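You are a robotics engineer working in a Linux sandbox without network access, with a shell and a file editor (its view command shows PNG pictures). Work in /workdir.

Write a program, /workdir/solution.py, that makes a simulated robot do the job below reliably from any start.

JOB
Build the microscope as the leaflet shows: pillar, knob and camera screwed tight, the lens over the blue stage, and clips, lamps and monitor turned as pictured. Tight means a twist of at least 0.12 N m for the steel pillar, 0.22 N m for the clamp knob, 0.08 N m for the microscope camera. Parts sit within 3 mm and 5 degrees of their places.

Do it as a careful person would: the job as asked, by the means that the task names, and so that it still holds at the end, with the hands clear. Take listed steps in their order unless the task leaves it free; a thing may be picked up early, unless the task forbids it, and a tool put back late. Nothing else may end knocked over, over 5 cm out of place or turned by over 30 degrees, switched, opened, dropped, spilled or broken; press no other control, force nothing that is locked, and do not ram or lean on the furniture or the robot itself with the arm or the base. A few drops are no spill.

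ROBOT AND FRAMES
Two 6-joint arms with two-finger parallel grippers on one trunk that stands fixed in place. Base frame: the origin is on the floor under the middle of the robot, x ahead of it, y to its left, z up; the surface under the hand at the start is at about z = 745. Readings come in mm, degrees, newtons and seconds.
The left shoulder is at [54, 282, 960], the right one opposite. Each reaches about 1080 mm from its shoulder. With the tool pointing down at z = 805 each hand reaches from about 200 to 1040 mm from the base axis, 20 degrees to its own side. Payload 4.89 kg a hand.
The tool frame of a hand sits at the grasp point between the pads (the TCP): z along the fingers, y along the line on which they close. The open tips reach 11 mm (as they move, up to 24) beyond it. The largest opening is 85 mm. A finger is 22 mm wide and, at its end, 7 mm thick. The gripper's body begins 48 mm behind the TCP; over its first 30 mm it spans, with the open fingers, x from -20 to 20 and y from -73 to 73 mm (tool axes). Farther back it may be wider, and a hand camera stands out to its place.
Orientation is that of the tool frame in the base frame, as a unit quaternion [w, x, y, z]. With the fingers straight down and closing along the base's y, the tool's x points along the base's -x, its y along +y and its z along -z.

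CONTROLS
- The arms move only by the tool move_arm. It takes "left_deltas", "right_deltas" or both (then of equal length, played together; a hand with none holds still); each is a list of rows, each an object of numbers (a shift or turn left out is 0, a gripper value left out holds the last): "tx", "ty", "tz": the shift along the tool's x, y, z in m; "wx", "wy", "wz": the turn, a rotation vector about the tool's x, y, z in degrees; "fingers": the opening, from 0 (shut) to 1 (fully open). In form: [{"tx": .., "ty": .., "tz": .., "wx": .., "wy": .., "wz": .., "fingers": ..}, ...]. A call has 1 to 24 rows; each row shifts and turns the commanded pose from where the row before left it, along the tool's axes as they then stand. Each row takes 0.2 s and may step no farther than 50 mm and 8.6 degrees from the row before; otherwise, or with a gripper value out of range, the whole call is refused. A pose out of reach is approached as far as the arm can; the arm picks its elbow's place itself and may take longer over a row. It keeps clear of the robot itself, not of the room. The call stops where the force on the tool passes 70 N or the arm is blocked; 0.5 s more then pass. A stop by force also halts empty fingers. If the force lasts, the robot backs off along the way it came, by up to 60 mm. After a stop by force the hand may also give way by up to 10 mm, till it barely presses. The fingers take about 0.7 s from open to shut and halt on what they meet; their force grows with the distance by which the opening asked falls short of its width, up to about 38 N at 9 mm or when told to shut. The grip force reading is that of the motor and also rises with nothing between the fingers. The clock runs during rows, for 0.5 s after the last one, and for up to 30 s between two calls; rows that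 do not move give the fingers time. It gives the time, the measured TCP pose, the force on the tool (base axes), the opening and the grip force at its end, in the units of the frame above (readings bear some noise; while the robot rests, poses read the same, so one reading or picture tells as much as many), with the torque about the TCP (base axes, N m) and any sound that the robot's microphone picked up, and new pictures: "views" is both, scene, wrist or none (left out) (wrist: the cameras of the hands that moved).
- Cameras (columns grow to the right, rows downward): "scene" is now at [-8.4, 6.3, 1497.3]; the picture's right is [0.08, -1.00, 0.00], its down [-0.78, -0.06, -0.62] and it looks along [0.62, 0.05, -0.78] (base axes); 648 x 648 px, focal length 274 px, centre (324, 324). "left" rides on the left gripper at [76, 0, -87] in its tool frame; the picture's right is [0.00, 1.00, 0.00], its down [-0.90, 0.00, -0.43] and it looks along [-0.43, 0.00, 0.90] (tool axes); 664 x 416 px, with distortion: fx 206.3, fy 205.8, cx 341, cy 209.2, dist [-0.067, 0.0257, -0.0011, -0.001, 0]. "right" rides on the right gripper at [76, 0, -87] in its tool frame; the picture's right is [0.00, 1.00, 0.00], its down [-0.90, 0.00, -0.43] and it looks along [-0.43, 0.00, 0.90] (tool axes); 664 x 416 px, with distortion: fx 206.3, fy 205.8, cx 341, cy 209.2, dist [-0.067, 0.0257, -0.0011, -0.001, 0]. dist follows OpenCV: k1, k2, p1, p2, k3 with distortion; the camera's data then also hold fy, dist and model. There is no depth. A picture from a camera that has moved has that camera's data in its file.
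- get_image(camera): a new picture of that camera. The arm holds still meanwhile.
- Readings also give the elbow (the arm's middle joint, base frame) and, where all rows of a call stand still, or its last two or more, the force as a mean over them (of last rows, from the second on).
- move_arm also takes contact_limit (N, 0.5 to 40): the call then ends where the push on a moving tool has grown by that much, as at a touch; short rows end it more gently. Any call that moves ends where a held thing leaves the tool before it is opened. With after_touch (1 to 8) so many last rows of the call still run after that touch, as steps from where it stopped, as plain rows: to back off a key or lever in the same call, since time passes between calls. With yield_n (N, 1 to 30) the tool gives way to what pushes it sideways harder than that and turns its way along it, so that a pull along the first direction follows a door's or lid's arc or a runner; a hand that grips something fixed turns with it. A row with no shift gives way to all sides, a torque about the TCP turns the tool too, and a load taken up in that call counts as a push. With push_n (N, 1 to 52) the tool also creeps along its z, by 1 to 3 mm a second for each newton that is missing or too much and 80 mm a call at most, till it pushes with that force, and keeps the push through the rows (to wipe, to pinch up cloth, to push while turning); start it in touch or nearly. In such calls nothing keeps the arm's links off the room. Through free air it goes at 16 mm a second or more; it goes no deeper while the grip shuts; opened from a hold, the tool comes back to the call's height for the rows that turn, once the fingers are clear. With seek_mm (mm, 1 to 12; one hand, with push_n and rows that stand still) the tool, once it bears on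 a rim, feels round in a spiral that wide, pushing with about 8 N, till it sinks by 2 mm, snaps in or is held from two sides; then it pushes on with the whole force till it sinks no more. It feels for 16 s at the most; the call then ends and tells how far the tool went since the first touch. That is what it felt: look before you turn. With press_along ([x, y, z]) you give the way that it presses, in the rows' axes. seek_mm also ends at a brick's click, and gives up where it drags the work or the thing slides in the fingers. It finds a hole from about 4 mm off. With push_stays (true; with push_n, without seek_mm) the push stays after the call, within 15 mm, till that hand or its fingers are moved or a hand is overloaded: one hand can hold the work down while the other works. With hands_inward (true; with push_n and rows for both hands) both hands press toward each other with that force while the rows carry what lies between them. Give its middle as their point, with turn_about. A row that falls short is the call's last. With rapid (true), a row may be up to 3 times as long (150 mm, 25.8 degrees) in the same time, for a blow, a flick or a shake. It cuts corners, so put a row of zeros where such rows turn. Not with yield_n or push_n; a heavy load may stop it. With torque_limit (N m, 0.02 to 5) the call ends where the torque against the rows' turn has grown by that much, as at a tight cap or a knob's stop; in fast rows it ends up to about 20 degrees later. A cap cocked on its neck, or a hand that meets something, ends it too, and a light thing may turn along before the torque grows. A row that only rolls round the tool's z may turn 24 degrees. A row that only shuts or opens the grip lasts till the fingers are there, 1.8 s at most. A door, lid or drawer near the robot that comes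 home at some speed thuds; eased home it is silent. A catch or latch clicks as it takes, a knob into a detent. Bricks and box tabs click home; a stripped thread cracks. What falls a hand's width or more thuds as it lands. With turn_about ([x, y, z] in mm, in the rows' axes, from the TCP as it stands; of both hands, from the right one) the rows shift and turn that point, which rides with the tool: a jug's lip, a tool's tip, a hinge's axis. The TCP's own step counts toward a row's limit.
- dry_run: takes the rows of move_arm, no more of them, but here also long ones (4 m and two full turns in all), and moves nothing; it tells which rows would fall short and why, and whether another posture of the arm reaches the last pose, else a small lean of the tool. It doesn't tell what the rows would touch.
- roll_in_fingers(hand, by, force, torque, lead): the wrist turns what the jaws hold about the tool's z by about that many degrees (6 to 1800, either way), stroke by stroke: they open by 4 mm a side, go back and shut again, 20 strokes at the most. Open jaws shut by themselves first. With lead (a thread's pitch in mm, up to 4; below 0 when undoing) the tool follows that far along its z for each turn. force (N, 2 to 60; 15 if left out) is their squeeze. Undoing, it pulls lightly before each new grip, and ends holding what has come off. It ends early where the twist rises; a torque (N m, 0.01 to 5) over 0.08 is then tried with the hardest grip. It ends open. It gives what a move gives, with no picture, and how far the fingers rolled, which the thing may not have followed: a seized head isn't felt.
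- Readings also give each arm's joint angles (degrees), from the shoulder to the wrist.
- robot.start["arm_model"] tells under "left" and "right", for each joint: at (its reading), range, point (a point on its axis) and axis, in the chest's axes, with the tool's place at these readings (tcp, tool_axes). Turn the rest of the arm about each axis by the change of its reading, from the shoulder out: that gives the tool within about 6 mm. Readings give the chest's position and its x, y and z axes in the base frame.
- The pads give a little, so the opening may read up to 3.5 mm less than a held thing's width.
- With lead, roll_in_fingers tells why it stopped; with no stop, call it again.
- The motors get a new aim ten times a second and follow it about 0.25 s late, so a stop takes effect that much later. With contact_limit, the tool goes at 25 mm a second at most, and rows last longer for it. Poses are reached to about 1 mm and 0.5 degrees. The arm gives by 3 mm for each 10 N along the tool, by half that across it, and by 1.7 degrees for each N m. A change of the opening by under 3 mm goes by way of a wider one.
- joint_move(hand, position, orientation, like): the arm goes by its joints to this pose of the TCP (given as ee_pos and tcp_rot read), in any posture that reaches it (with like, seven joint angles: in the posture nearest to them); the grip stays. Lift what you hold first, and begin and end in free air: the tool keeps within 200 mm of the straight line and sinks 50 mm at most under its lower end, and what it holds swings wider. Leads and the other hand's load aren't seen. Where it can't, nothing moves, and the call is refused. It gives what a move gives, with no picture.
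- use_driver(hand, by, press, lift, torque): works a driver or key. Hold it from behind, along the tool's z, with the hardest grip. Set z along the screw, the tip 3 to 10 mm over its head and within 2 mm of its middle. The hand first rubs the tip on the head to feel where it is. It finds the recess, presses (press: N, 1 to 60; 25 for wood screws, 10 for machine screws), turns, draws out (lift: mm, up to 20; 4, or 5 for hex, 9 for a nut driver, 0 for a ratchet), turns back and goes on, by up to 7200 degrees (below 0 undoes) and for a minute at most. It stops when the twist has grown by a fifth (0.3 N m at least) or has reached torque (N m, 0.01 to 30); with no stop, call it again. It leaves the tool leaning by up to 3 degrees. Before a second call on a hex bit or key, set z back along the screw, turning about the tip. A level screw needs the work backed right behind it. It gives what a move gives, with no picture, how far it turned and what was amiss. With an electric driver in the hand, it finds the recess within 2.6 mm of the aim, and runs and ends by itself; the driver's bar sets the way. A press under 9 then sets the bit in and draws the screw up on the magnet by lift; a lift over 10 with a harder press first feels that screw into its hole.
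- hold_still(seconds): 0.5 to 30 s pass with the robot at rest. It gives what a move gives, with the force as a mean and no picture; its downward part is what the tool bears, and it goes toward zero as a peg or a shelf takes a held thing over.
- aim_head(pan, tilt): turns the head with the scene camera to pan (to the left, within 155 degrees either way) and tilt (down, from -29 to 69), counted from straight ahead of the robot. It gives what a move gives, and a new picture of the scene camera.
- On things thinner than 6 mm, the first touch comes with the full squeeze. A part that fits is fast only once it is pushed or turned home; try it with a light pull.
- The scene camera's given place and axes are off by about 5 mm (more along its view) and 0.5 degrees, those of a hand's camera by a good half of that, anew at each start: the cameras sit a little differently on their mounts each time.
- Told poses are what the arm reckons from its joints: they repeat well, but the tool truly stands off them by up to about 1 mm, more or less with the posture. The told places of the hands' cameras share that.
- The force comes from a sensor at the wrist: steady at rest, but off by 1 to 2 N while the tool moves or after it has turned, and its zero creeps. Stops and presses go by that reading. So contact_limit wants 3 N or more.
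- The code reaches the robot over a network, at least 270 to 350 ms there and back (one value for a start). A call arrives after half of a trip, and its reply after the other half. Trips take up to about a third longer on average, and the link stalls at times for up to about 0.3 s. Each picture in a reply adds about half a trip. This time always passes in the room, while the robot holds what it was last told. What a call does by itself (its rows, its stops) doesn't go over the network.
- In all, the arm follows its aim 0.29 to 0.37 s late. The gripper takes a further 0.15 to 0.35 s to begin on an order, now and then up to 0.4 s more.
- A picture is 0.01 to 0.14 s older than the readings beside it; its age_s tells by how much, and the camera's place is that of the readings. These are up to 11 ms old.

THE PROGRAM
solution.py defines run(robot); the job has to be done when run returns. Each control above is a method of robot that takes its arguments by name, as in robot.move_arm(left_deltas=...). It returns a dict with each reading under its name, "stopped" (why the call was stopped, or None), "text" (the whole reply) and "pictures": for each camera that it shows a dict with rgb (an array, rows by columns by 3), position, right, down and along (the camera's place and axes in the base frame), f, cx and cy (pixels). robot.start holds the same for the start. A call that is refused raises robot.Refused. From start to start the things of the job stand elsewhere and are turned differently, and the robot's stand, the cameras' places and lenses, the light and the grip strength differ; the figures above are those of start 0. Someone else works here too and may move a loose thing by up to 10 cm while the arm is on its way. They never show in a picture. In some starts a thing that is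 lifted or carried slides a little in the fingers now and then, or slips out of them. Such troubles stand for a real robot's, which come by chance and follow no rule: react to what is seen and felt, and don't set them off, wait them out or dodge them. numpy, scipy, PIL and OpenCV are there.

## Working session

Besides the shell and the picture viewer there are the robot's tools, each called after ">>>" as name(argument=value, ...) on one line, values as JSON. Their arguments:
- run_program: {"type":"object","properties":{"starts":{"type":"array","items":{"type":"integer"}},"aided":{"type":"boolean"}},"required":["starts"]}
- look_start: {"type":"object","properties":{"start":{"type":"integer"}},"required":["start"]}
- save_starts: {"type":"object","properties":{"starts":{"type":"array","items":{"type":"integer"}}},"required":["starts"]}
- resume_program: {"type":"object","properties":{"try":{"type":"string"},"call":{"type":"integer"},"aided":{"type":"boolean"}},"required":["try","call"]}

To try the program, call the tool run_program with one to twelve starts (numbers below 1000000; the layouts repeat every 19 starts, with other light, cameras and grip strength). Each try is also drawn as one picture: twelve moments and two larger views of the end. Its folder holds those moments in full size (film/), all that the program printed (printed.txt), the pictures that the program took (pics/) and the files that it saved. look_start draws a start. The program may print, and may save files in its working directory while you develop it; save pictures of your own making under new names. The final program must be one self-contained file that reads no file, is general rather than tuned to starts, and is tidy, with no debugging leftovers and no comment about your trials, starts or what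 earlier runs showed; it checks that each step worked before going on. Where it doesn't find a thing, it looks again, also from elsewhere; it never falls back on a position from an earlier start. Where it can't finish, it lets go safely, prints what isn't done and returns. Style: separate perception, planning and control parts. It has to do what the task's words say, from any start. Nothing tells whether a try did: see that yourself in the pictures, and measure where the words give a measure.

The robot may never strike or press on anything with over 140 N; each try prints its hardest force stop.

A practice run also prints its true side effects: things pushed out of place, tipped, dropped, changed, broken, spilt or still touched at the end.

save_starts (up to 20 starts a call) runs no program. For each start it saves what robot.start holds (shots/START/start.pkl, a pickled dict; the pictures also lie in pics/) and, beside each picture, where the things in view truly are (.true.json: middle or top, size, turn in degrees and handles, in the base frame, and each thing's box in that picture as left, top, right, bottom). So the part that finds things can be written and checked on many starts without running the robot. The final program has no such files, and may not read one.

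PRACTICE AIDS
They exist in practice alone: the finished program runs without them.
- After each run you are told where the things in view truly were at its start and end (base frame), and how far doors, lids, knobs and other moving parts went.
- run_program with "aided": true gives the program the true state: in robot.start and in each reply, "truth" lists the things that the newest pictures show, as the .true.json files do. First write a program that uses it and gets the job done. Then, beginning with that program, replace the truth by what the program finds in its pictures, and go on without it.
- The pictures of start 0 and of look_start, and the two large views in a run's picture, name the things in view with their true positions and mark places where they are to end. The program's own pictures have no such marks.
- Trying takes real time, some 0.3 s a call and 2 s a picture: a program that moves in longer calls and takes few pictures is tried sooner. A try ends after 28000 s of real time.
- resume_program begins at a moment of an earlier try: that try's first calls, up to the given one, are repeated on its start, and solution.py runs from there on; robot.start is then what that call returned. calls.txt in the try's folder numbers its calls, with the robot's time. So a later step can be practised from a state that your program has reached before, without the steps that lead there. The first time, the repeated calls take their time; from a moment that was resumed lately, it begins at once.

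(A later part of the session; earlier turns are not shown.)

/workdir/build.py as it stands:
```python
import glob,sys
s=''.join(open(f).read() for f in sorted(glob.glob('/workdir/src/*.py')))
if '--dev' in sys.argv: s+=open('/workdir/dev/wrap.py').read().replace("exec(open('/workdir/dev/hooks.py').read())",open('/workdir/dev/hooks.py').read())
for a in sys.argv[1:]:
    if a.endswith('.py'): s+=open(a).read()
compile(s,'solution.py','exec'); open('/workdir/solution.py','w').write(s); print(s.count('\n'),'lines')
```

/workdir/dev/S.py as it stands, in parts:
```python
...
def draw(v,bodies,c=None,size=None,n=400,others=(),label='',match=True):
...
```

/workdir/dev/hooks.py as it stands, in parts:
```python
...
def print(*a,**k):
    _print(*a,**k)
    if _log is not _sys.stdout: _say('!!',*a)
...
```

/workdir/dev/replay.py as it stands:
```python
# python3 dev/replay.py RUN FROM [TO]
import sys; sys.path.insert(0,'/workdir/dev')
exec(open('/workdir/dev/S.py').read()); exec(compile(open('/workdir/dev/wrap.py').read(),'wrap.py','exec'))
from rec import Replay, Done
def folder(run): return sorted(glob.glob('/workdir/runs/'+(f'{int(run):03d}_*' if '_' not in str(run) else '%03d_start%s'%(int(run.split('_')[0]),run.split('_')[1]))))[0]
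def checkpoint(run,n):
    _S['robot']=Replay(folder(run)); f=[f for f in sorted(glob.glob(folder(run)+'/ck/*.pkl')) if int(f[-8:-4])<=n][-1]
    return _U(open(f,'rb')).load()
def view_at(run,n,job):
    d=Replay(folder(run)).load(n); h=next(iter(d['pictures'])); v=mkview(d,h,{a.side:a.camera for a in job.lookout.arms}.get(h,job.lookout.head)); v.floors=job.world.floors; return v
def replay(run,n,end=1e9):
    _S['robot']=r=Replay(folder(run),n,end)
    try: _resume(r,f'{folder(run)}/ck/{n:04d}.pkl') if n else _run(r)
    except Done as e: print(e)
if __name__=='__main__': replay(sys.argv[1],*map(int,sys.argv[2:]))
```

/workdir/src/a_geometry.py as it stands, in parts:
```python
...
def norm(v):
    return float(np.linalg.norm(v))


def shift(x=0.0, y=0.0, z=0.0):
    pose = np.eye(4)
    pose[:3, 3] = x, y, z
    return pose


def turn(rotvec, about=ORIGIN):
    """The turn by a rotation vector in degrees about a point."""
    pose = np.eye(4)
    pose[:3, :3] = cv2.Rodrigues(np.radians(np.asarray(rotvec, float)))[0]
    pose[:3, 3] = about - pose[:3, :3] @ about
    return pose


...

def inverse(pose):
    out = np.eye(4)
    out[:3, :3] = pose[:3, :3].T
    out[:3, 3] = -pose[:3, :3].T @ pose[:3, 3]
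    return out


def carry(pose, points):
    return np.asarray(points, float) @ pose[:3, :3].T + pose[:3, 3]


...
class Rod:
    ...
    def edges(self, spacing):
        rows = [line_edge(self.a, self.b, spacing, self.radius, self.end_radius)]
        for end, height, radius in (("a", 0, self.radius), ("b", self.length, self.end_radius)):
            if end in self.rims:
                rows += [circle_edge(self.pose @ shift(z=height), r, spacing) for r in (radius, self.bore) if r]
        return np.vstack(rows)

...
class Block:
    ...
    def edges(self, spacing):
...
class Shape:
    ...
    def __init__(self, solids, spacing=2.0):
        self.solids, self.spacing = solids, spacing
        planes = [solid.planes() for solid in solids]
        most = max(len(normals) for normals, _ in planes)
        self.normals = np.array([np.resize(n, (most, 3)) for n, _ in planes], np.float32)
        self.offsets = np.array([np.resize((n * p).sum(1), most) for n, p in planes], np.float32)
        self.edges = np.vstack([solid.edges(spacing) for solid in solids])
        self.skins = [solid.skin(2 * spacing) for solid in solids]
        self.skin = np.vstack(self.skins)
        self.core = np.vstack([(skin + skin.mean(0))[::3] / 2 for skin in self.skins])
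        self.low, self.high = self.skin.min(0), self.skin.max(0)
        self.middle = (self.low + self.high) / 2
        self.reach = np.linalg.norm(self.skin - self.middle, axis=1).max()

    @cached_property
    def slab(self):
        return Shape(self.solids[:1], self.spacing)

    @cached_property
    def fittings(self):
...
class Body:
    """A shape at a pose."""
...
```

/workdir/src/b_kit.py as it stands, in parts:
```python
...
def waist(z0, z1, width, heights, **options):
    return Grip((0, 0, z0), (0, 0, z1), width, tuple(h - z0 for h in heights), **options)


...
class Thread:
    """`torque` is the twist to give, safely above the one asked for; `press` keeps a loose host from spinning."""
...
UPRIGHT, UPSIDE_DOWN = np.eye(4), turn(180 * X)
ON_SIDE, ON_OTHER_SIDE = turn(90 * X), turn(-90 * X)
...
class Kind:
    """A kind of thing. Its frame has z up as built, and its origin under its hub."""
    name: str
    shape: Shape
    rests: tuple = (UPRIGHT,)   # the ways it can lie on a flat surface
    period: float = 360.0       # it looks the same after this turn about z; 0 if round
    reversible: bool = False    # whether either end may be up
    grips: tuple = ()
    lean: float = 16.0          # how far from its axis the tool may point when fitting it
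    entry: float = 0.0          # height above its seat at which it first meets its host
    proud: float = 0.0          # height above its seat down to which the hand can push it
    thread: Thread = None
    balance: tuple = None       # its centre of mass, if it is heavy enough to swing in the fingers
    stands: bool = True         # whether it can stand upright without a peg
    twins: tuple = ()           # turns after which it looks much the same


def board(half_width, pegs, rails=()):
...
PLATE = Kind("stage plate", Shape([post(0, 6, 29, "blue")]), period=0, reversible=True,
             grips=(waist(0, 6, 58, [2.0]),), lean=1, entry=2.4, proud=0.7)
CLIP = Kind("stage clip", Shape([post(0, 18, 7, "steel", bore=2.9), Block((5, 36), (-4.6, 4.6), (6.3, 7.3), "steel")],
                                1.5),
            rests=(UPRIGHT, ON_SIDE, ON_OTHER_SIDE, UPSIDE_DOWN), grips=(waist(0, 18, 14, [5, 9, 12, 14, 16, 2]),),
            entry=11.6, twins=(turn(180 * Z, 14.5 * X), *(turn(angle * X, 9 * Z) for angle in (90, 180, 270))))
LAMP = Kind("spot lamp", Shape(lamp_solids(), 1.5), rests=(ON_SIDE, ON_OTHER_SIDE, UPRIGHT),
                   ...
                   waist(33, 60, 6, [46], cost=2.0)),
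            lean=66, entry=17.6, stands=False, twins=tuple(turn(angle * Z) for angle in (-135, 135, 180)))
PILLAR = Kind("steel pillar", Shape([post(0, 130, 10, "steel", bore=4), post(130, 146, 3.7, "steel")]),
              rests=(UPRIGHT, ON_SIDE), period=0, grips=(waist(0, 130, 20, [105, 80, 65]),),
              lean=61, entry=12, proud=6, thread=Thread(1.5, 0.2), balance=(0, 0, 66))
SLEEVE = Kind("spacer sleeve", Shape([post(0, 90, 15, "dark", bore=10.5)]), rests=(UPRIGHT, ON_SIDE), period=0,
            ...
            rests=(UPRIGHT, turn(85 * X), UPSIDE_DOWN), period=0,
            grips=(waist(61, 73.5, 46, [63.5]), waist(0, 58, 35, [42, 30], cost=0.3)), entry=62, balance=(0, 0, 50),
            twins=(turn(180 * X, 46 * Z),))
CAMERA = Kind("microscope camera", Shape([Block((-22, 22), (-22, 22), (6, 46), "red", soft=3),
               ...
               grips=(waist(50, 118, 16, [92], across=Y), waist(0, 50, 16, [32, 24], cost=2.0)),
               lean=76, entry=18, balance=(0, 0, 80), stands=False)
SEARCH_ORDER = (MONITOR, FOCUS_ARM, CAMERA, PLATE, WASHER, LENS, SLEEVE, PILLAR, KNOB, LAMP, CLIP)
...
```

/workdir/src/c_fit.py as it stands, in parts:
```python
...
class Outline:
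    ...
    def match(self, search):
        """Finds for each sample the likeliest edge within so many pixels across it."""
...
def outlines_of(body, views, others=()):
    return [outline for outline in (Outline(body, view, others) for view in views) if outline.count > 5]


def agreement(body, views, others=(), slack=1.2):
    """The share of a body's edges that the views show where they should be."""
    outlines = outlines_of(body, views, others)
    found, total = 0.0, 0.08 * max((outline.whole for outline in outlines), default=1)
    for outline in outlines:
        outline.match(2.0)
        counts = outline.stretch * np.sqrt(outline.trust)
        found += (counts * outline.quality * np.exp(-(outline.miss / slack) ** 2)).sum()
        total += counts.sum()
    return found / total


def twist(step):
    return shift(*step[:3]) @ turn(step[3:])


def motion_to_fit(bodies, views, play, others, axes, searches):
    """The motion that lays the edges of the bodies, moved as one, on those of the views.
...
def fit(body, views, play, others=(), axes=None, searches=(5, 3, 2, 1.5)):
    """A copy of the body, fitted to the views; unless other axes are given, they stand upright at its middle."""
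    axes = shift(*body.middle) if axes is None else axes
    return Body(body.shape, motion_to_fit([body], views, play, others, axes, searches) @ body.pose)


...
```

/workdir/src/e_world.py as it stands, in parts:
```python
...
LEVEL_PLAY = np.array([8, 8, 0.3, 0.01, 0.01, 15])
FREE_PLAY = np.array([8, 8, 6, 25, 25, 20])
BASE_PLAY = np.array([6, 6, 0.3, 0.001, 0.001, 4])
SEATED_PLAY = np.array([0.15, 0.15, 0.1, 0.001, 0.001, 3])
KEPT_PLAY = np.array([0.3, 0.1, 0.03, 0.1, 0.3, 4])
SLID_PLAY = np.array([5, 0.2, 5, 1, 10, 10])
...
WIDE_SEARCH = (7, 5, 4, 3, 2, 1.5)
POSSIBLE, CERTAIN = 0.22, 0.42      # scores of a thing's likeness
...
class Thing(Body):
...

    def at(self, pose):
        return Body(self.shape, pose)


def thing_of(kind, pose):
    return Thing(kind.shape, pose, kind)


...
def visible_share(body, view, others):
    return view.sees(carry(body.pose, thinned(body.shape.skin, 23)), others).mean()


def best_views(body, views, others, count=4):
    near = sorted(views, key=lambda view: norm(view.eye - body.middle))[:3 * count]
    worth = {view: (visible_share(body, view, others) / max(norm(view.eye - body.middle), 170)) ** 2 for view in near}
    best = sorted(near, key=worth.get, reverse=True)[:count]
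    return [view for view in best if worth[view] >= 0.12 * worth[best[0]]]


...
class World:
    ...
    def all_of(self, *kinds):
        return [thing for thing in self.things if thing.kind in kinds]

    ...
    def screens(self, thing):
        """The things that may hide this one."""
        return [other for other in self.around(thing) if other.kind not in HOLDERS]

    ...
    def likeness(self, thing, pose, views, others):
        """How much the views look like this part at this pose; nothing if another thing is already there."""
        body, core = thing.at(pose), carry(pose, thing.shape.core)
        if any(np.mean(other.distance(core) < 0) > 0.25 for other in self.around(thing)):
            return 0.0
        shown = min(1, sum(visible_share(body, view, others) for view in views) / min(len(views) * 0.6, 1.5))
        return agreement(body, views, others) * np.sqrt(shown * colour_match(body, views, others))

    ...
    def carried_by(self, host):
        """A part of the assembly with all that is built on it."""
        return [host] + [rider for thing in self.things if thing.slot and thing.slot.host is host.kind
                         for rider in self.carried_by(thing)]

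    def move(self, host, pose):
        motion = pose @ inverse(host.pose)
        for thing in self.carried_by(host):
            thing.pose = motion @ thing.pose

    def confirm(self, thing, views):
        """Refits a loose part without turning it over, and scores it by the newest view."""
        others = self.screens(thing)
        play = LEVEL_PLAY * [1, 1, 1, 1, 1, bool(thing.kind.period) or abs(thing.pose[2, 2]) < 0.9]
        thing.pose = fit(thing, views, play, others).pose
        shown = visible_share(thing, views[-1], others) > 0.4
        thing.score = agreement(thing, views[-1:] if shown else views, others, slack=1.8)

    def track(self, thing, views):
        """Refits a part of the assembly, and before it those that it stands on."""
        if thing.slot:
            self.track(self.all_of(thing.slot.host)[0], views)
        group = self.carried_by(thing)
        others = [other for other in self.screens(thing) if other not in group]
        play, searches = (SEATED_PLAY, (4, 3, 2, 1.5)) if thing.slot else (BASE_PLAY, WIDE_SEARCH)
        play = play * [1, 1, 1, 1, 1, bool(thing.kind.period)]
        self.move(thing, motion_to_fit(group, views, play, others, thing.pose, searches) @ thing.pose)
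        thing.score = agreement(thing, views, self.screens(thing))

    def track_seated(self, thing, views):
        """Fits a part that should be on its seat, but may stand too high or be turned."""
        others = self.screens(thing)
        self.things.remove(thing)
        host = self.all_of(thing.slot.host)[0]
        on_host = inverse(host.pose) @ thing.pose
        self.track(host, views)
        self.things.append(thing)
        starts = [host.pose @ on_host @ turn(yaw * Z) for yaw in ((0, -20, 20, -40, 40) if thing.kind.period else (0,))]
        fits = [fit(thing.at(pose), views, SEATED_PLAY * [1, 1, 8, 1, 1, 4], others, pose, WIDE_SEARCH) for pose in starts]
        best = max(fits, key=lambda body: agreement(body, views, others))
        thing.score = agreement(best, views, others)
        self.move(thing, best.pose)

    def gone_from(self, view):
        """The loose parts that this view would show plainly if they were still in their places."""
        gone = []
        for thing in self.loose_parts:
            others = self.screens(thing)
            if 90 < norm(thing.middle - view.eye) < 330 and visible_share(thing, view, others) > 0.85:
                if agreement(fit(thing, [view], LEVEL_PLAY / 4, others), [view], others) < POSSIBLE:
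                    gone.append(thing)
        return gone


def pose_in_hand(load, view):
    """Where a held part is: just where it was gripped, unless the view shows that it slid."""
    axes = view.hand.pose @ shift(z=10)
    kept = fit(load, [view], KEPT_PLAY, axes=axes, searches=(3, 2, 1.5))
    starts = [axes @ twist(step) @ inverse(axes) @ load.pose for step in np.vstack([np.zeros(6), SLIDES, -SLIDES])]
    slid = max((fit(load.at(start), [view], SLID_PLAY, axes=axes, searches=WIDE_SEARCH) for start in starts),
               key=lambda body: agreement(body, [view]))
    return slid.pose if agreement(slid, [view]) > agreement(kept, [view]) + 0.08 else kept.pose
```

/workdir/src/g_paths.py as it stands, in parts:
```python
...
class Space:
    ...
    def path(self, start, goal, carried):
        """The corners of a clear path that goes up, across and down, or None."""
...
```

```bash
cd /workdir; for s in 52 50 46; do echo "#### $s"; cut -c1-210 runs/014_start$s/trace.txt; done
```

```text
#### 52
  19 calib [ 2.3 -1.7 -1.8 -0.1 -0.2 0.3] [516.3 -54.2 742.3] 172.8
  36 calib [-1.1 2.8 -1. 0.3 0.2 -0.1] [515.2 -52.9 744.3] 173.1
  36 stock missing []
  36 ==  stage plate cpu30
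  38 examine  stage plate sc0.78 tilt0 err[ 0.4 -0.8 -0.2] truetilt0
  40 plan left lean0 w58 cont4 costs 0.8 0.0 0.0 open 70 70 0.3s
  43 confirm  stage plate sc0.77 tilt0 err[ 0.4 -0.8 -0.4] truetilt0 [ 0. 0. -0.2 -0. 0. -0. ]
  48 pinch 58 58.0 [-0.4  0.1  3.7]
  51   in hand 0.70 [-1. 0. 1.5 0.1 0.5 -0.3]
  51   track base 0.70 [ 0.3 -0.2 0.3 0. -0. 0.2]
  53   in hand 0.66 [ 0.1 0. 0. -0. 0. -1.5]
  53   track base 0.65 [ 0. 0.2 -0. 0. 0. -0. ]
  55 lowered -0.5 force [ 2.8 -0.7 -0.4]
  59 seated  stage plate sc0.73 tilt0 err[ 1.2 -1.4 -0.7] truetilt0 off seat [ -0.2 0.1 -1.1 -0. -0. 150. ]
  59 ==  stage clip cpu31
  64 examine  stage clip sc0.68 tilt6 err[ 0.9 -0.6  0.5] truetilt6 dyaw0.2
  66 plan left lean0 w14 cont13 costs 0.2 0.0 0.0 open 26 26 0.3s
  70 confirm  stage clip sc0.71 tilt6 err[ 1.1 -0.6  0.6] truetilt6 dyaw0.1 [ 0.1 -0. 0.1 0. -0. -0.2]
  75 pinch 14 13.6 [ 0.1 -0.4  2.2]
  79   in hand 0.63 [ 0.7 0.3 1.5 -0.2 -3.8 3.1]
  79   track base 0.69 [ 0. 0.3 -0.2 0. 0. -0. ]
  81   in hand 0.53 [ 0.1 0.1 -0. -0. -0. 0.1]
  81   track base 0.68 [-0.2 0. 0.2 0. 0. 0. ]
  83 lowered -0.5 force [-3.8 -0.5  4.4]
  90 seated  stage clip sc0.66 tilt0 err[ 0.7 -0.9  0.8] truetilt0 dyaw-0.0 off seat [ 0. -0.1 0.5 0. 0. -0.1]
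  90 ==  stage clip cpu35
  95 examine  stage clip sc0.73 tilt0 err[ 1.  -1.1  0.2] truetilt0 dyaw-0.2
  97 plan left lean0 w14 cont13 costs 0.2 0.0 0.0 open 26 26 0.4s
 101 confirm  stage clip sc0.76 tilt0 err[ 1.  -1.1  0.2] truetilt0 dyaw-0.1 [-0. 0. 0. -0. 0. 0.1]
 106 pinch 14 13.6 [-0.3 -0.1  0.1]
 110   in hand 0.54 [ 0.1 0. 0. -0. 0.1 -3.3]
 110   track base 0.65 [-0.2 0.2 -0.1 0. 0. -0. ]
 112   in hand 0.56 [-0.2 0. -0. -0. 0. 0.2]
 112   track base 0.61 [ 0.3 -0.1 0.1 0. 0. -0. ]
 114   touch 1.3 short [-5.  -0.5  0.7]
 114 lowered -0.2 force [-5.  -0.5  0.7]
 121 seated  stage clip sc0.69 tilt0 err[ 1.1 -1.2  0.1] truetilt0 dyaw-0.2 off seat [-0.1 -0.1 0. 0. 0. -1.3]
 121 ==  spot lamp cpu38
 126 examine  spot lamp sc0.56 tilt90 err[-0.1  0.   0.2] truetilt90
 128 plan left lean45 w16 cont12 costs 1.2 0.2 0.8 open 28 28 0.4s
 132 confirm  spot lamp sc0.68 tilt90 err[0.2 0.3 0.4] truetilt90 [0.1 0.1 0.2 0. 0. 0.3]
 137 pinch 16 16.8 [-0.1 -0.3  0.3]
 141   in hand 0.64 [ 0. 0. -0. -0. -0. 0.1]
 141   track base 0.66 [-0.3 -0.1 0.4 0. 0. 0. ]
 143   in hand 0.64 [-0.1 0. -0. -0. -0. 0. ]
 143   track base 0.62 [ 0.1 -0. 0. -0. -0. 0. ]
 145   touch 1.1 short [-3.7 -2.   2.7]
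 145 lowered -0.7 force [-3.7 -2.   2.7]
 155 seated  spot lamp sc0.69 tilt0 err[ 0.5 -1.3 -0.1] truetilt0 dyaw0.5 off seat [-0.1 -0. -0.3 -0. 0. -0.1]
 155 ==  spot lamp cpu41
 162 examine  spot lamp sc0.52 tilt90 err[ 1.4 -1.1 -0.1] truetilt90
 164 plan left lean45 w16 cont12 costs 1.4 0.0 0.0 open 28 28 0.3s
 167 confirm  spot lamp sc0.63 tilt90 err[ 1.4 -1.   0.1] truetilt90 [-0. -0. 0.1 0. -0. -0.2]
 172 pinch 16 16.8 [-0.2 -0.2  0. ]
 176   in hand 0.59 [ 0.5 -0. 0. 0. 0.1 0.2]
 176   track base 0.66 [ 0.3 0.1 -0.1 0. 0. 0.1]
 178   in hand 0.61 [ 0.3 -0. 0. 0. 0. 0.6]
 178   track base 0.67 [ 0.1 -0.1 -0. 0. 0. -0. ]
 180 lowered -0.1 force [ 0.6 -0.9  3.9]
 188 seated  spot lamp sc0.50 tilt0 err[-0.6 -1.   1.1] truetilt3 dyaw-2.4 off seat [ 0. 0.1 1. 0. 0. -2.6]
 188 swivel 2.6
 190 plan left lean0 w16 cont15 costs 0.4 0.0 0.0 open 28 28 0.3s
 193   track spot lamp 0.55 [ 0.1 -0.1 0.1 0. -0. 0.5]
 198 pinch 16 16.8 [0.2 0.3 0. ]
 206 seated  spot lamp sc0.56 tilt0 err[-0.3 -1.7  0.6] truetilt2 dyaw0.7 off seat [ 0. 0. 0.6 -0. -0. 4.4]
 206 swivel -4.3
 208 plan left lean0 w16 cont15 costs 0.4 0.0 0.0 open 28 28 0.2s
 212   track spot lamp 0.61 [-0.1 0.2 -0.1 0. 0. -0.6]
 217 pinch 16 16.8 [ 0.3 -0.4 -0.5]
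 225 seated  spot lamp sc0.43 tilt0 err[-1.  -2.1 -3.3] truetilt1 dyaw-0.5 off seat [-0. 0.1 1.3 0. 0. -3.7]
 225 swivel 9.1
 227 plan left lean30 w16 cont18 costs 0.5 0.0 0.0 open 28 28 1.1s
 231   track spot lamp 0.11 [ 0.5 -0. -0.2 -0. -0. -1.5]
 233   touch 12.2 short [ 3.8  1.5 -2.2]
 233 !! the fingers met something on their way round the spot lamp; trying again
 233 !! Traceback (most recent call last):
  File "solution.py", line 2311, in run
    else: _run(robot)
          ~~~~^^^^^^^
  File "solution.py", line 2235, in run
    Job(robot).do()
    ~~~~~~~~~~~~~^^
  File "solution.py", line 2225, in do
    if not self.complete(slot):
           ~~~~~~~~~~~~~^^^^^^
  File "solution.py", line 2219, in complete
    self.recover(mishap)
    ~~~~~~~~~~~~^^^^^^^^
  File "solution.py", line 2210, in recover
    raise mishap
  File "solution.py", line 2215, in complete
    if self.advance(slot):
       ~~~~~~~~~~~~^^^^^^
  File "solution.py", line 2270, in g
    r=f(*a,**k)
  File "solution.py", line 2204, in advance
    self.fitter.swivel(thing, self.misturn(thing), views)
    ~~~~~~~~~~~~~~~~~~^^^^^^^^^^^^^^^^^^^^^^^^^^^^^^^^^^^
  File "solution.py", line 2270, in g
    r=f(*a,**k)
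  File "solution.py", line 2105, in swivel
    self.grip_seated(plan, thing, views)
    ~~~~~~~~~~~~~~~~^^^^^^^^^^^^^^^^^^^^
  File "solution.py", line 2117, in grip_seated
    self.reach_round(plan, thing)
    ~~~~~~~~~~~~~~~~^^^^^^^^^^^^^
  File "solution.py", line 1999, in reach_round
    raise Mishap(f"the fingers met something on their way round the {thing.kind.name}")
<run_path>.Mishap: the fingers met something on their way round the spot lamp

 233 !! END calls 234 pictures 56 real 368 cpu 51 mem 300
#### 50
  18 calib [ 1. -0.3 3.6 0.3 -0.3 0.1] [502.4  14.7 742.7] -1.5
  35 calib [-0.5 0.1 -2.3 0.3 0.2 -0.2] [502.1  15.4 744.5] -1.4
  35 stock missing []
  35 ==  stage plate cpu31
  37 examine  stage plate sc0.73 tilt1 err[-1.1  0.3 -1.1] truetilt0
  39 plan left lean0 w58 cont4 costs 0.8 0.0 0.0 open 70 70 0.2s
  43 confirm  stage plate sc0.68 tilt1 err[-0.8 -0.3 -0.7] truetilt0 [ 0.3 -0.6 0.5 0. 0. 0. ]
  48 pinch 58 57.2 [-0.2 -0.1  0.5]
  51   in hand 0.70 [-1.6 0.1 0.1 -0.3 2.5 -3.2]
  51   track base 0.69 [ 0.4 0.1 0.4 -0. 0. 0.1]
  53   in hand 0.64 [-0.1 -0.1 -0. 0. -0.1 1.1]
  53   track base 0.66 [ 0.2 -0.1 -0. -0. 0. 0. ]
  55   touch 2.3 short [-1.3 -1.5  2.5]
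  55 lowered 1.5 force [-1.3 -1.5  2.5]
  59 seated  stage plate sc0.71 tilt0 err[ 0.3 -0.2 -1.3] truetilt0 off seat [ -0.2 0. -1.5 -0. -0. -30. ]
  59 ==  stage clip cpu33
  64 examine  stage clip sc0.74 tilt0 err[ 0.1 -0.5  0.1] truetilt0 dyaw-0.5
  66 plan left lean0 w14 cont13 costs 0.2 0.0 0.0 open 26 26 0.3s
  70 confirm  stage clip sc0.71 tilt0 err[ 0.3 -0.5  0.2] truetilt0 dyaw-0.5 [ 0.1 -0. 0.1 -0. -0. 0. ]
  75 pinch 14 13.6 [0.4 0.  0.2]
  78   in hand 0.51 [ 0.1 0. 0. -0. 0.1 -2.5]
  78   track base 0.68 [-0.2 0. -0.2 -0. 0. 0. ]
  80   in hand 0.56 [-0.2 0. -0. -0. -0. -0.7]
  80   track base 0.66 [ 0.3 0.1 -0.1 -0. 0. -0. ]
  82   touch 1.8 short [1.  0.3 0.2]
  82 lowered 0.3 force [1.  0.3 0.2]
  89 seated  stage clip sc0.66 tilt0 err[ 0.1 -0.8  0.1] truetilt0 dyaw-0.5 off seat [ 0. -0.1 -0.1 -0. -0. -2.1]
  89 ==  stage clip cpu36
  96 examine  stage clip sc0.75 tilt0 err[-0.1 -0.5 -0.1] truetilt0 dyaw0.2
  98 plan left lean0 w14 cont13 costs 0.2 0.0 0.0 open 26 26 0.3s
 102 confirm  stage clip sc0.73 tilt0 err[-0.1 -0.5 -0. ] truetilt0 dyaw0.2 [ 0. -0.1 0. 0. -0. 0. ]
 107 pinch 14 13.6 [ 0.6  0.4 -0.3]
 111   in hand 0.63 [-0.6 0. -0. -0. -0.1 -3.8]
 111   track base 0.71 [ 0.2 -0. 0.3 -0. 0. 0. ]
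 113   in hand 0.61 [-0. 0. 0. -0. -0. -0.3]
 113   track base 0.66 [-0.1 0. -0. -0. 0. -0. ]
 115 lowered -0.5 force [ 0.5 -0.6  3.3]
 122 seated  stage clip sc0.66 tilt0 err[-0.9 -0.3  0.7] truetilt0 dyaw-0.2 off seat [ 0.2 -0. 0.2 0. 0. 0.2]
 122 ==  spot lamp cpu39
 128 examine  spot lamp sc0.58 tilt90 err[-0.7  0.4 -0.1] truetilt90
 130 plan left lean45 w16 cont12 costs 1.4 0.0 0.0 open 28 28 0.3s
 134 confirm  spot lamp sc0.67 tilt90 err[-0.7  0.3 -0.2] truetilt90 [ 0.1 -0.1 -0.1 0. 0. -0. ]
 139 pinch 16 17.2 [-0.2  0.   0.5]
 143   in hand 0.55 [ 0.1 0. -0. -0. 0. -0.3]
 143   track base 0.65 [ 0.3 0.3 -0.1 -0. 0. 0.1]
 145   in hand 0.65 [-0.1 -0. -0. 0. -0. 1. ]
 145   track base 0.64 [0.1 0.1 0. 0. 0. 0.1]
 147   touch 19.4 short [-2.3 -3.6  0.8]
 148   SEEK [ -1.1   0.7 -18.4]
 148 lowered -0.5 force [ 4.7 -9.9  5.2]
 156 seated  spot lamp sc0.48 tilt0 err[-1.3  0.1  0.3] truetilt3 dyaw-1.0 off seat [-0. 0. 0.4 0. 0. 1.7]
 156 ==  spot lamp cpu42
 161 examine  spot lamp sc0.50 tilt105 err[-0.4 -1.  -0.9] truetilt107
 161 plan none 0.1s
 163 plan left lean75 w16 cont20 costs 1.6 0.1 0.0 open 28 28 1.8s
 168 confirm  spot lamp sc0.59 tilt105 err[-0.5 -0.9 -0.8] truetilt107 [-0.1 0.1 0.1 -0. -0. -0. ]
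 173 pinch 16 16.8 [ 0.5 -0.7  0.3]
 174 set down
 177   in hand 0.36 [-0.1 0. -0. -0. -0. -1.5]
 179   touch 3.8 short [ 0.5 -1.4 -0.3]
 181 ==  spot lamp cpu46
 186 examine  spot lamp sc0.55 tilt90 err[ 0.4 -0.9  0.2] truetilt90
 188 plan left lean45 w16 cont12 costs 1.2 0.0 0.0 open 28 28 0.2s
 192 confirm  spot lamp sc0.66 tilt90 err[ 0.5 -1.   0.4] truetilt90 [ 0. -0.1 0.2 0. -0. 0. ]
 197 pinch 16 16.8 [ 0.1 -0.3 -0.4]
 201   in hand 0.60 [-1. -0.1 -0.6 -0.5 -0.6 0.4]
 201   track base 0.63 [ 0. -0.2 0.5 0. 0. 0. ]
 203   in hand 0.58 [-0.2 0. -0. -0. 0. 0. ]
 203   track base 0.60 [ 0.1 -0. 0.1 0. -0. -0. ]
 205 lowered 0.0 force [2.8 3.2 4.6]
 213 seated  spot lamp sc0.68 tilt0 err[-0.3 -0.1 -0. ] truetilt1 dyaw-0.2 off seat [-0.1 -0. -0.5 0. -0. 0. ]
 213 ==  steel pillar cpu49
 217 examine  steel pillar sc0.37 tilt0 err[ 0.1 -1.  -0. ] truetilt0
 219 plan right lean0 w20 cont25 costs 0.0 0.0 0.0 open 32 32 0.2s
 222 confirm  steel pillar sc0.50 tilt0 err[ 0.1 -0.8 -0. ] truetilt0 [-0. 0.2 -0. -0. 0. 0. ]
 227 pinch 20 19.6 [0.3 0.8 0.1]
 231   in hand 0.43 [ 0.1 0. 0. -0.1 -0. 0.2]
 231   track base 0.64 [-0.4 -0.2 -0.2 -0. 0. 0. ]
 233   in hand 0.35 [ 0. -0. -0. -0. 0. -0.4]
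 233   track base 0.62 [ 0.3 -0.1 0.2 -0. -0. -0. ]
 235   touch 1.8 short [-1.8  2.9 -2.1]
 235 lowered 6.0 force [-1.8  2.9 -2.1]
 241 seated  steel pillar sc0.47 tilt0 err[-0.6 -1.1  0.3] truetilt0 off seat [ 0.1 0. 6.2 -0. -0. -75. ]
 243 plan left lean0 w20 cont25 costs 0.0 0.0 0.0 open 32 32 0.1s
 247   track steel pillar 0.44 [ 0.5 -0.4 0.1 -0. 0. 0. ]
 251 roll False 720.0 [ 0.8  1.  -2.1]
 252 roll True 666.0 [ 0.1  0.1 -1.5]
 255 seated  steel pillar sc0.30 tilt0 err[-0.1 -3.3 -2.3] truetilt0 off seat [ 0.2 -0.5 -0.1 -0. -0. -2.5]
 255 ==  spacer sleeve cpu53
 258 examine  spacer sleeve sc0.59 tilt0 err[-0.5 -1.  -0.2] truetilt0
 260 plan right lean0 w30 cont12 costs 0.4 0.0 0.0 open 42 42 2.6s
 263 confirm  spacer sleeve sc0.77 tilt0 err[-0.2 -0.9 -0.7] truetilt0 [ 0.3 0.1 -0.5 0. -0. 0. ]
 268 pinch 30 29.6 [0.2 0.5 0.7]
 271   in hand 0.69 [-0.1 -0. 0. -0. -0.2 -0.1]
 271   track steel pillar 0.11 [-0.7 -6.3 0.1 -0. -0. -0.5]
 273   in hand 0.71 [-1.1 -0.3 1.7 -0. 0.4 2.3]
 273   track steel pillar 0.00 [ -2.5 -25.6 -0.7 -0.1 -0. -7.8]
 278   touch 38.6 short [-0.9 -0.9  1.8]
 279   SEEK [ -1.9  -4.4 -21.2]
 280   touch 17.4 short [ 0.1 -0.8  1.6]
 281   SEEK [  0.9 -11.4 -31. ]
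 281 lowered -5.6 force [ 0.3 -0.7  2.3]
 285 !! ~~~~^^^^^^
  File "solution.py", line 2215, in complete
    if self.advance(slot):
       ~~~~~~~~~~~~^^^^^^
  File "solution.py", line 2270, in g
    r=f(*a,**k)
  File "solution.py", line 2200, in advance
    views = self.check(thing)
  File "solution.py", line 2186, in check
    views = self.fitter.inspect(thing, 2 if thing.slot.slack else 1)
  File "solution.py", line 2083, in inspect
    self.world.track_seated(thing, views)
    ~~~~~~~~~~~~~~~~~~~~~~~^^^^^^^^^^^^^^
  File "solution.py", line 2271, in g
    if after: after(m,r,*a,**k)
              ~~~~~^^^^^^^^^^^^
  File "solution.py", line 2291, in <lambda>
    _hook(World,'track_seated',None,lambda m,r,w,t,v:_say('seated',_tr(t),'off seat',_d(w.seat(t.slot),t.pose)))
                                                                                     ~~^^^^^^^^^^^^^^^^^^^^^^^
  File "solution.py", line 2258, in _d
    m=inverse(axes)@b@inverse(a)@axes; return str(np.r_[m[:3,3],rotvec_of(m)]).replace('  ',' ').replace('  ',' ')
                                                                ~~~~~~~~~^^^
  File "solution.py", line 69, in rotvec_of
    return Rotation.from_matrix(pose[:3, :3]).as_rotvec(degrees=True)
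           ~~~~~~~~~~~~~~~~~~~~^^^^^^^^^^^^^^
  File "scipy/spatial/transform/_rotation.pyx", line 1143, in scipy.spatial.transform._rotation.Rotation.from_matrix
ValueError: Non-positive determinant (left-handed or null coordinate frame) in rotation matrix 0: [[ 0.  0. -0.]
 [ 0.  0. -0.]
 [-0. -0.  0.]].

 285 !! END calls 286 pictures 65 real 507 cpu 58 mem 302
#### 46
  18 calib [ 2.1 -1.9 -4.1 0.1 0. -0.1] [560.6 -15.8 742. ] -96.5
  35 calib [-0.5 -0. 4.4 -0.1 0.1 -0. ] [560.7 -16.4 744.6] -96.1
  35 stock missing []
  35 ==  stage plate cpu50
  37 examine  stage plate sc0.77 tilt0 err[ 0.   0.6 -0.2] truetilt0
  39 plan left lean0 w58 cont4 costs 0.8 0.0 0.0 open 70 70 0.3s
  42 confirm  stage plate sc0.76 tilt0 err[-0.1  0.6 -0.5] truetilt0 [-0.1 0. -0.3 -0. 0. 0. ]
  47 pinch 58 58.0 [-0.1  0.1  0.8]
  50   in hand 0.63 [-0.4 -0. 0. -0. 0.2 0.1]
  50   track base 0.66 [ 0.2 0.1 0.4 0. -0. 0.4]
  52   in hand 0.62 [ 0.1 -0.1 0. 0. 0.3 0. ]
  52   track base 0.64 [-0.1 -0.1 -0. 0. 0. -0. ]
  54   touch 2.1 short [0.4 1.5 0.4]
  54 lowered 1.3 force [0.4 1.5 0.4]
  58 seated  stage plate sc0.76 tilt0 err[ 0.4  0.5 -0.5] truetilt0 off seat [-0.2 0.1 -0.9 0. -0. 45. ]
  58 ==  stage clip cpu52
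  64 examine  stage clip sc0.76 tilt0 err[ 0.5  0.3 -0.1] truetilt0 dyaw-0.1
  66 plan left lean0 w14 cont13 costs 0.2 0.0 0.0 open 26 26 0.4s
  70 confirm  stage clip sc0.76 tilt0 err[ 0.5  0.2 -0.2] truetilt0 dyaw-0.1 [-0. -0.1 -0.1 0. 0. -0. ]
  75 pinch 14 13.7 [-0.2  0.1 -0.2]
  79   in hand 0.56 [ 0.2 -0. 0. 0. 0. -3.7]
  79   track base 0.65 [ 0.5 -0.1 -0.1 -0. 0. -0.1]
  81   in hand 0.55 [ 0.4 -0.1 0. 0. 0. -0.6]
  81   track base 0.61 [-0.1 -0. 0.1 -0. 0. -0. ]
  83 lowered -0.9 force [ 3.3 -0.1  1.5]
  90 seated  stage clip sc0.61 tilt0 err[-0.1  0.6  0.1] truetilt0 dyaw0.2 off seat [ 0.2 -0.2 -0.2 -0. 0. -0.7]
  90 ==  stage clip cpu55
  97 examine  stage clip sc0.36 tilt26 err[  58.7 -308.   -11.4] truetilt0 dyaw-73.7
  97 plan none 4.1s
  97 plan none 33.8s
  97 plan none 24.9s
  97 plan none 5.7s
  97 !! there is no way to take the stage clip; trying again
  97 !! Traceback (most recent call last):
  File "solution.py", line 2311, in run
    else: _run(robot)
          ~~~~^^^^^^^
  File "solution.py", line 2235, in run
    Job(robot).do()
    ~~~~~~~~~~~~~^^
  File "solution.py", line 2225, in do
    if not self.complete(slot):
           ~~~~~~~~~~~~~^^^^^^
  File "solution.py", line 2219, in complete
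    self.recover(mishap)
    ~~~~~~~~~~~~^^^^^^^^
  File "solution.py", line 2210, in recover
    raise mishap
  File "solution.py", line 2215, in complete
    if self.advance(slot):
       ~~~~~~~~~~~~^^^^^^
  File "solution.py", line 2270, in g
    r=f(*a,**k)
  File "solution.py", line 2198, in advance
    self.fetch(slot)
    ~~~~~~~~~~^^^^^^
  File "solution.py", line 2181, in fetch
    self.fitter.bring(max(parts, key=lambda thing: (thing.set_downs, thing.score)), slot)
    ~~~~~~~~~~~~~~~~~^^^^^^^^^^^^^^^^^^^^^^^^^^^^^^^^^^^^^^^^^^^^^^^^^^^^^^^^^^^^^^^^^^^^
  File "solution.py", line 1970, in bring
    raise Mishap(f"there is no way to take the {kind.name}")
<run_path>.Mishap: there is no way to take the stage clip

  97 !! END calls 98 pictures 30 real 282 cpu 127 mem 299
```

```bash
cd /workdir && python3 - <<'EOF'
p='src/a_geometry.py'; s=open(p).read()
old=s[s.index('def inverse(pose):'):s.index('def carry(')]
s=s.replace(old,'''def inverse(pose):
    return np.linalg.inv(pose)


''')
open(p,'w').write(s)
EOF
cat > /tmp/d2.py <<'EOF'
import sys; sys.argv=['x']
exec(open('/workdir/dev/replay.py').read().split("if __name__")[0])
job=checkpoint('14_46',97); W=job.world
import os
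N=[int(f[-8:-4]) for f in sorted(glob.glob(folder('14_46')+'/rec/*.pkl')) if os.path.getsize(f)>1e5][2:]
V={n:view_at('14_46',n,job) for n in N}
clip=[t for t in W.loose_parts if t.kind is CLIP][0]; print(clip.score)
ims=[draw(v,[clip],n=300,size=110,others=W.things) for v in best_views(clip,list(V.values()),[],4)]
true=thing_of(CLIP,shift(542+14,89,765-9))
ims+=[draw(v,[],c=true.middle,n=300,size=110) for v in best_views(true,list(V.values()),[],8)]
cv2.imwrite('/tmp/a.png',mosaic(ims,4))
EOF
python3 /tmp/d2.py
```

```text
0.46589728808981656
```

View /tmp/a.png

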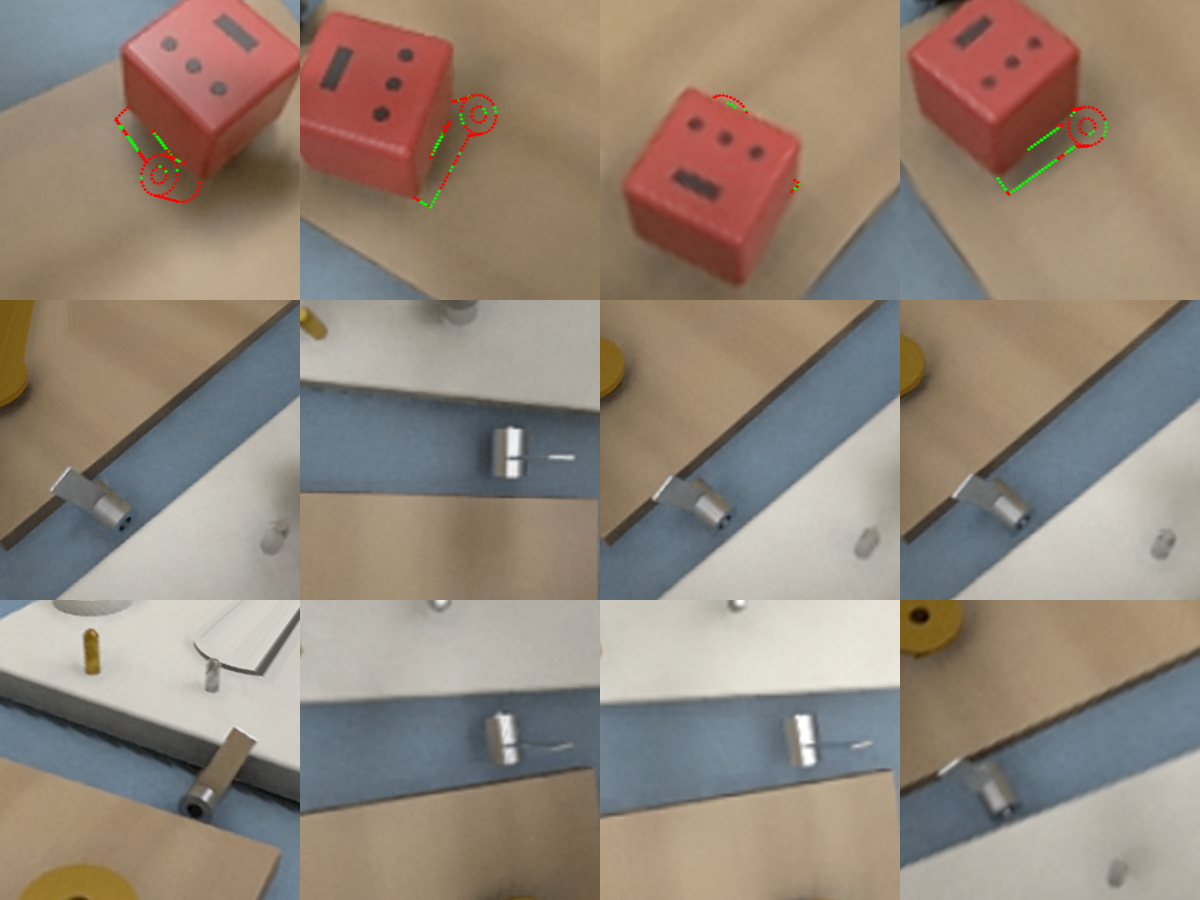

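```bash
cd /workdir && python3 - <<'EOF'
def sub(p,a,b,n=1):
    s=open(p).read(); assert a in s,(p,a); open(p,'w').write(s.replace(a,b) if n==0 else s.replace(a,b,n))
def between(p,a,b,new):
    s=open(p).read(); i=s.index(a); j=s.index(b,i) if b else len(s); open(p,'w').write(s[:i]+new+s[j:])
open('dev/ed.py','w').write('''import glob
def P(p): return glob.glob('/workdir/src/'+p+'_*.py')[0] if len(p)==1 else p
def sub(p,a,b,n=1):
    p=P(p); s=open(p).read(); assert a in s,(p,a); open(p,'w').write(s.replace(a,b) if n==0 else s.replace(a,b,n))
def span(p,a,b,new):
    p=P(p); s=open(p).read(); i=s.index(a); j=s.index(b,i) if b else len(s); open(p,'w').write(s[:i]+new+s[j:])
''')
EOF
python3 - <<'EOF'
import sys; sys.path.insert(0,'/workdir/dev')
from ed import *
sub('a','''        self.reach = np.linalg.norm(self.skin - self.middle, axis=1).max()
''','''        self.reach = np.linalg.norm(self.skin - self.middle, axis=1).max()

    def half_of(self, points):
        """For each point 0 or 1: at which end of the shape's longest side it lies."""
        axis = np.argmax(self.high - self.low)
        return (points[:, axis] > self.edges[:, axis].mean()).astype(int)
''')
span('c','def agreement','def twist','''def agreement(body, views, others=(), slack=1.2):
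    """The share of a body's edges that the views show where they should be; less if they all lie at one end of it."""
    outlines = outlines_of(body, views, others)
    doubt = 0.04 * max((outline.whole for outline in outlines), default=1)
    found, total = np.zeros(2), np.zeros(2)
    for outline in outlines:
        outline.match(2.0)
        counts, halves = outline.stretch * np.sqrt(outline.trust), body.shape.half_of(outline.local)
        found += np.bincount(halves, counts * outline.quality * np.exp(-(outline.miss / slack) ** 2), 2)
        total += np.bincount(halves, counts, 2)
    share = found.sum() / (total.sum() + 2 * doubt)
    return min(share, 1.5 * ((found + 3 * doubt * share) / (total + 3 * doubt)).min())


''')
sub('b','''            rests=(UPRIGHT, ON_SIDE, ON_OTHER_SIDE, UPSIDE_DOWN), grips=(waist(0, 18, 14, [5, 9, 12, 14, 16, 2]),),
            entry=11.6, twins=(turn(180 * Z, 14.5 * X), *(turn(angle * X, 9 * Z) for angle in (90, 180, 270))))''',
'''            rests=(UPRIGHT, ON_SIDE, ON_OTHER_SIDE, UPSIDE_DOWN, turn(-90 * Y)),
            grips=(waist(0, 18, 14, [5, 9, 12, 14, 16, 2]),), entry=11.6, play=(0.2, 0.5),
            twins=(turn(180 * Z, 14.5 * X), *(turn(angle * axis, 9 * Z) for angle in (90, 180, 270) for axis in (X, Z))))''')
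sub('b','''    thread: Thread = None
''','''    play: tuple = (0.15, 0.01)  # how far it shifts and tilts on its seat
    thread: Thread = None
''')
sub('b','''    twins: tuple = ()           # turns after which it looks much the same
''','''    twins: tuple = ()           # turns after which it looks much the same
    clarity: float = 1.0        # how plainly its edges show
''')
sub('b','lean=1, entry=2.4, proud=0.7)','lean=1, entry=2.4, proud=0.7, play=(0.3, 0.01))')
sub('b','lean=66, entry=17.6, stands=False, twins','lean=66, entry=17.6, play=(0.25, 1.5), stands=False,\n            twins')
sub('b','thread=Thread(1.5, 0.2), balance=(0, 0, 66))','thread=Thread(1.5, 0.2), balance=(0, 0, 66), clarity=0.75)')
sub('b','entry=62, balance=(0, 0, 50),\n            twins','entry=62, play=(0.4, 0.1),\n            balance=(0, 0, 50), twins')
sub('b','lean=76, entry=18, balance','lean=76, entry=18, play=(0.2, 1.0), balance')
sub('e','''SEATED_PLAY = np.array([0.15, 0.15, 0.1, 0.001, 0.001, 3])
''','')
sub('e','''    def at(self, pose):
        return Body(self.shape, pose)
''','''    def at(self, pose):
        return Body(self.shape, pose)

    def seated_play(self, rise, yaw):
        aside, tilt = self.kind.play
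        return np.array([aside, aside, rise, tilt, tilt, yaw * bool(self.kind.period)])
''')
sub('e','return agreement(body, views, others) * np.sqrt(shown','return agreement(body, views, others) / thing.kind.clarity * np.sqrt(shown')
sub('e','thing.score = agreement(thing, views[-1:] if shown else views, others, slack=1.8)','thing.score = agreement(thing, views[-1:] if shown else views, others, slack=1.8) / thing.kind.clarity')
span('e','    def track(self','def pose_in_hand','''    def track(self, thing, views):
        """Refits a part of the assembly, and before it those that it stands on."""
        if thing.slot:
            self.track(self.all_of(thing.slot.host)[0], views)
        group = self.carried_by(thing)
        others = [other for other in self.screens(thing) if other not in group]
        play, searches = (thing.seated_play(0.1, 3), (4, 3, 2, 1.5)) if thing.slot else (BASE_PLAY, WIDE_SEARCH)
        self.move(thing, motion_to_fit(group, views, play, others, thing.pose, searches) @ thing.pose)
        thing.score = agreement(thing, views, self.screens(thing)) / thing.kind.clarity

    def track_seated(self, thing, views):
        """Fits a part that should be on its seat, but may be turned, stand too high or lie askew."""
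        others, group = self.screens(thing), self.carried_by(thing)
        host = self.all_of(thing.slot.host)[0]
        on_host = inverse(host.pose) @ thing.pose
        self.things = [other for other in self.things if other not in group]
        self.track(host, views)
        self.things += group
        starts = [host.pose @ on_host @ turn(yaw * Z) for yaw in ((0, -20, 20, -40, 40) if thing.kind.period else (0,))]
        fits = [fit(thing.at(pose), views, thing.seated_play(0.8, 12), others, pose, WIDE_SEARCH) for pose in starts]
        seated = max(fits, key=lambda body: agreement(body, views, others))
        askew = fit(seated, views, FREE_PLAY / 3, others, searches=WIDE_SEARCH)
        best = askew if agreement(askew, views, others) > agreement(seated, views, others) + 0.12 else seated
        thing.score = agreement(best, views, others) / thing.kind.clarity
        self.move(thing, best.pose)

    def gone_from(self, view):
        """The loose parts that this view would show plainly if they were still in their places."""
        gone = []
        for thing in self.loose_parts:
            others = self.screens(thing)
            if 90 < norm(thing.middle - view.eye) < 330 and visible_share(thing, view, others) > 0.85:
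                if agreement(fit(thing, [view], LEVEL_PLAY / 4, others), [view], others) < POSSIBLE * thing.kind.clarity:
                    gone.append(thing)
        return gone


''')
EOF
export OMP_NUM_THREADS=1; cat dev/find_all.sh; timeout 560 bash dev/find_all.sh
```

```text
cd /workdir; export OMP_NUM_THREADS=1 OPENBLAS_NUM_THREADS=1; (python3 dev/t_find.py /tmp/a.png 0 1 2 3 4 5 6 7 8 9 > /tmp/o1 2>&1 &  python3 dev/t_find.py /tmp/b.png 10 11 12 13 14 15 16 17 18 >/tmp/o2 2>&1; wait); cat /tmp/o1 /tmp/o2
0 [  1.   -15.     0.52   0.6 ]  mo53 ar57 ca49 pl66 wa72 le48 sl71 pi70 kn55 la55 la40 cl75 cl57 [] 35s
1 [ 8.   -3.    0.49  0.66]  mo55 ar59 ca57 pl75 wa77 le46 sl63 pi78 kn63 la55 la51 cl68 cl67 [] 40s
2 [ 10.   -12.     0.48   0.51]  mo69 ar54 ca59 pl77 wa76 le49 sl60 pi69 kn48 la63 la55 cl65 cl59 [] 43s
3 [ -5.   -19.     0.45   0.58]  mo65 ar57 ca60 pl74 wa78 le50 sl71 pi82 kn62 la50 la52 cl73 cl64 [] 27s
4 [ 5.   -9.    0.45  0.46]  mo52 ar63 ca53 pl70 wa79 le52 sl65 pi71 kn61 la55 la60 cl68 cl60 [] 36s
5 [ 2.   -6.    0.56  0.45]  mo66 ar65 ca58 pl75 wa81 le46 sl67 pi78 kn63 la55 la48 cl68 cl57 [] 38s
6 [-1.    6.    0.25  0.32]  mo55 ar63 ca55 pl69 wa68 le43 sl61 pi66 kn57 la47 la38 cl74 cl55 [] 41s
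7 [-4.   -8.    0.38  0.47]  mo57 ar64 ca59 pl70 wa76 le50 sl62 pi73 kn57 la53 la63 cl76 cl69 [] 28s
   FAIL 8 clamp knob 3.2 tilt 29/42 dyaw 0 score 0.50
   FAIL 8 stage clip 384.1 tilt 34/90 dyaw 0 score 0.46
8 [-3.    5.    0.58  0.62]  mo54 ar60 ca55 pl63 wa76 le47 sl64 pi72 kn49 la53 la53 cl50 cl46 [] 59s
9 [-1.   13.    0.47  0.51]  mo52 ar67 ca49 pl63 wa77 le56 sl56 pi78 kn65 la50 la57 cl57 cl57 [] 38s
   FAIL 10 stage clip 0.6 tilt 16/23 dyaw -1 score 0.50
10 [ -3.   -11.     0.36   0.66]  mo53 ar45 ca43 pl61 wa66 le41 sl57 pi62 kn44 la56 la46 cl49 cl51 [] 48s
11 [  0.   -14.     0.47   0.77]  mo67 ar59 ca57 pl76 wa78 le41 sl59 pi70 kn53 la53 la57 cl74 cl74 [] 27s
12 [-4.    2.    0.22  0.74]  mo64 ar60 ca58 pl70 wa77 le52 sl68 pi81 kn62 la64 la55 cl75 cl64 [] 26s
13 [  5.   -10.     0.5    0.65]  mo61 ar58 ca45 pl67 wa73 le52 sl63 pi65 kn61 la57 la52 cl53 cl63 [] 38s
14 [-5.   -1.    0.4   0.77]  mo58 ar66 ca63 pl74 wa75 le52 sl69 pi74 kn58 la61 la50 cl63 cl70 [] 28s
   FAIL 15 zoom lens 3.1 tilt 0/0 dyaw 0 score 0.43
   FAIL 15 stage clip 100.5 tilt 89/0 dyaw 0 score 0.42
15 [-4.   -8.    0.35  0.68]  mo64 ar50 ca58 pl70 wa70 le42 sl66 pi79 kn59 la56 la52 cl66 cl41 [] 57s
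   FAIL 16 small monitor 5.8 tilt 4/0 dyaw 0 score 0.43
   FAIL 16 stage plate 3.3 tilt 2/0 dyaw 0 score 0.50
   FAIL 16 stage clip 3.1 tilt 0/0 dyaw 1 score 0.54
16 [ -1.   -17.     0.33   0.58]  mo43 ar46 ca45 pl49 wa55 le47 sl50 pi61 kn50 la54 la41 cl69 cl53 [] 36s
17 [ 2.   -7.    0.48  0.79]  mo57 ar58 ca60 pl70 wa74 le40 sl65 pi71 kn65 la57 la48 cl64 cl71 [] 26s
18 [ -5.   -14.     0.41   0.8 ]  mo56 ar61 ca55 pl63 wa70 le53 sl71 pi72 kn58 la50 la49 cl55 cl56 [] 26s
```

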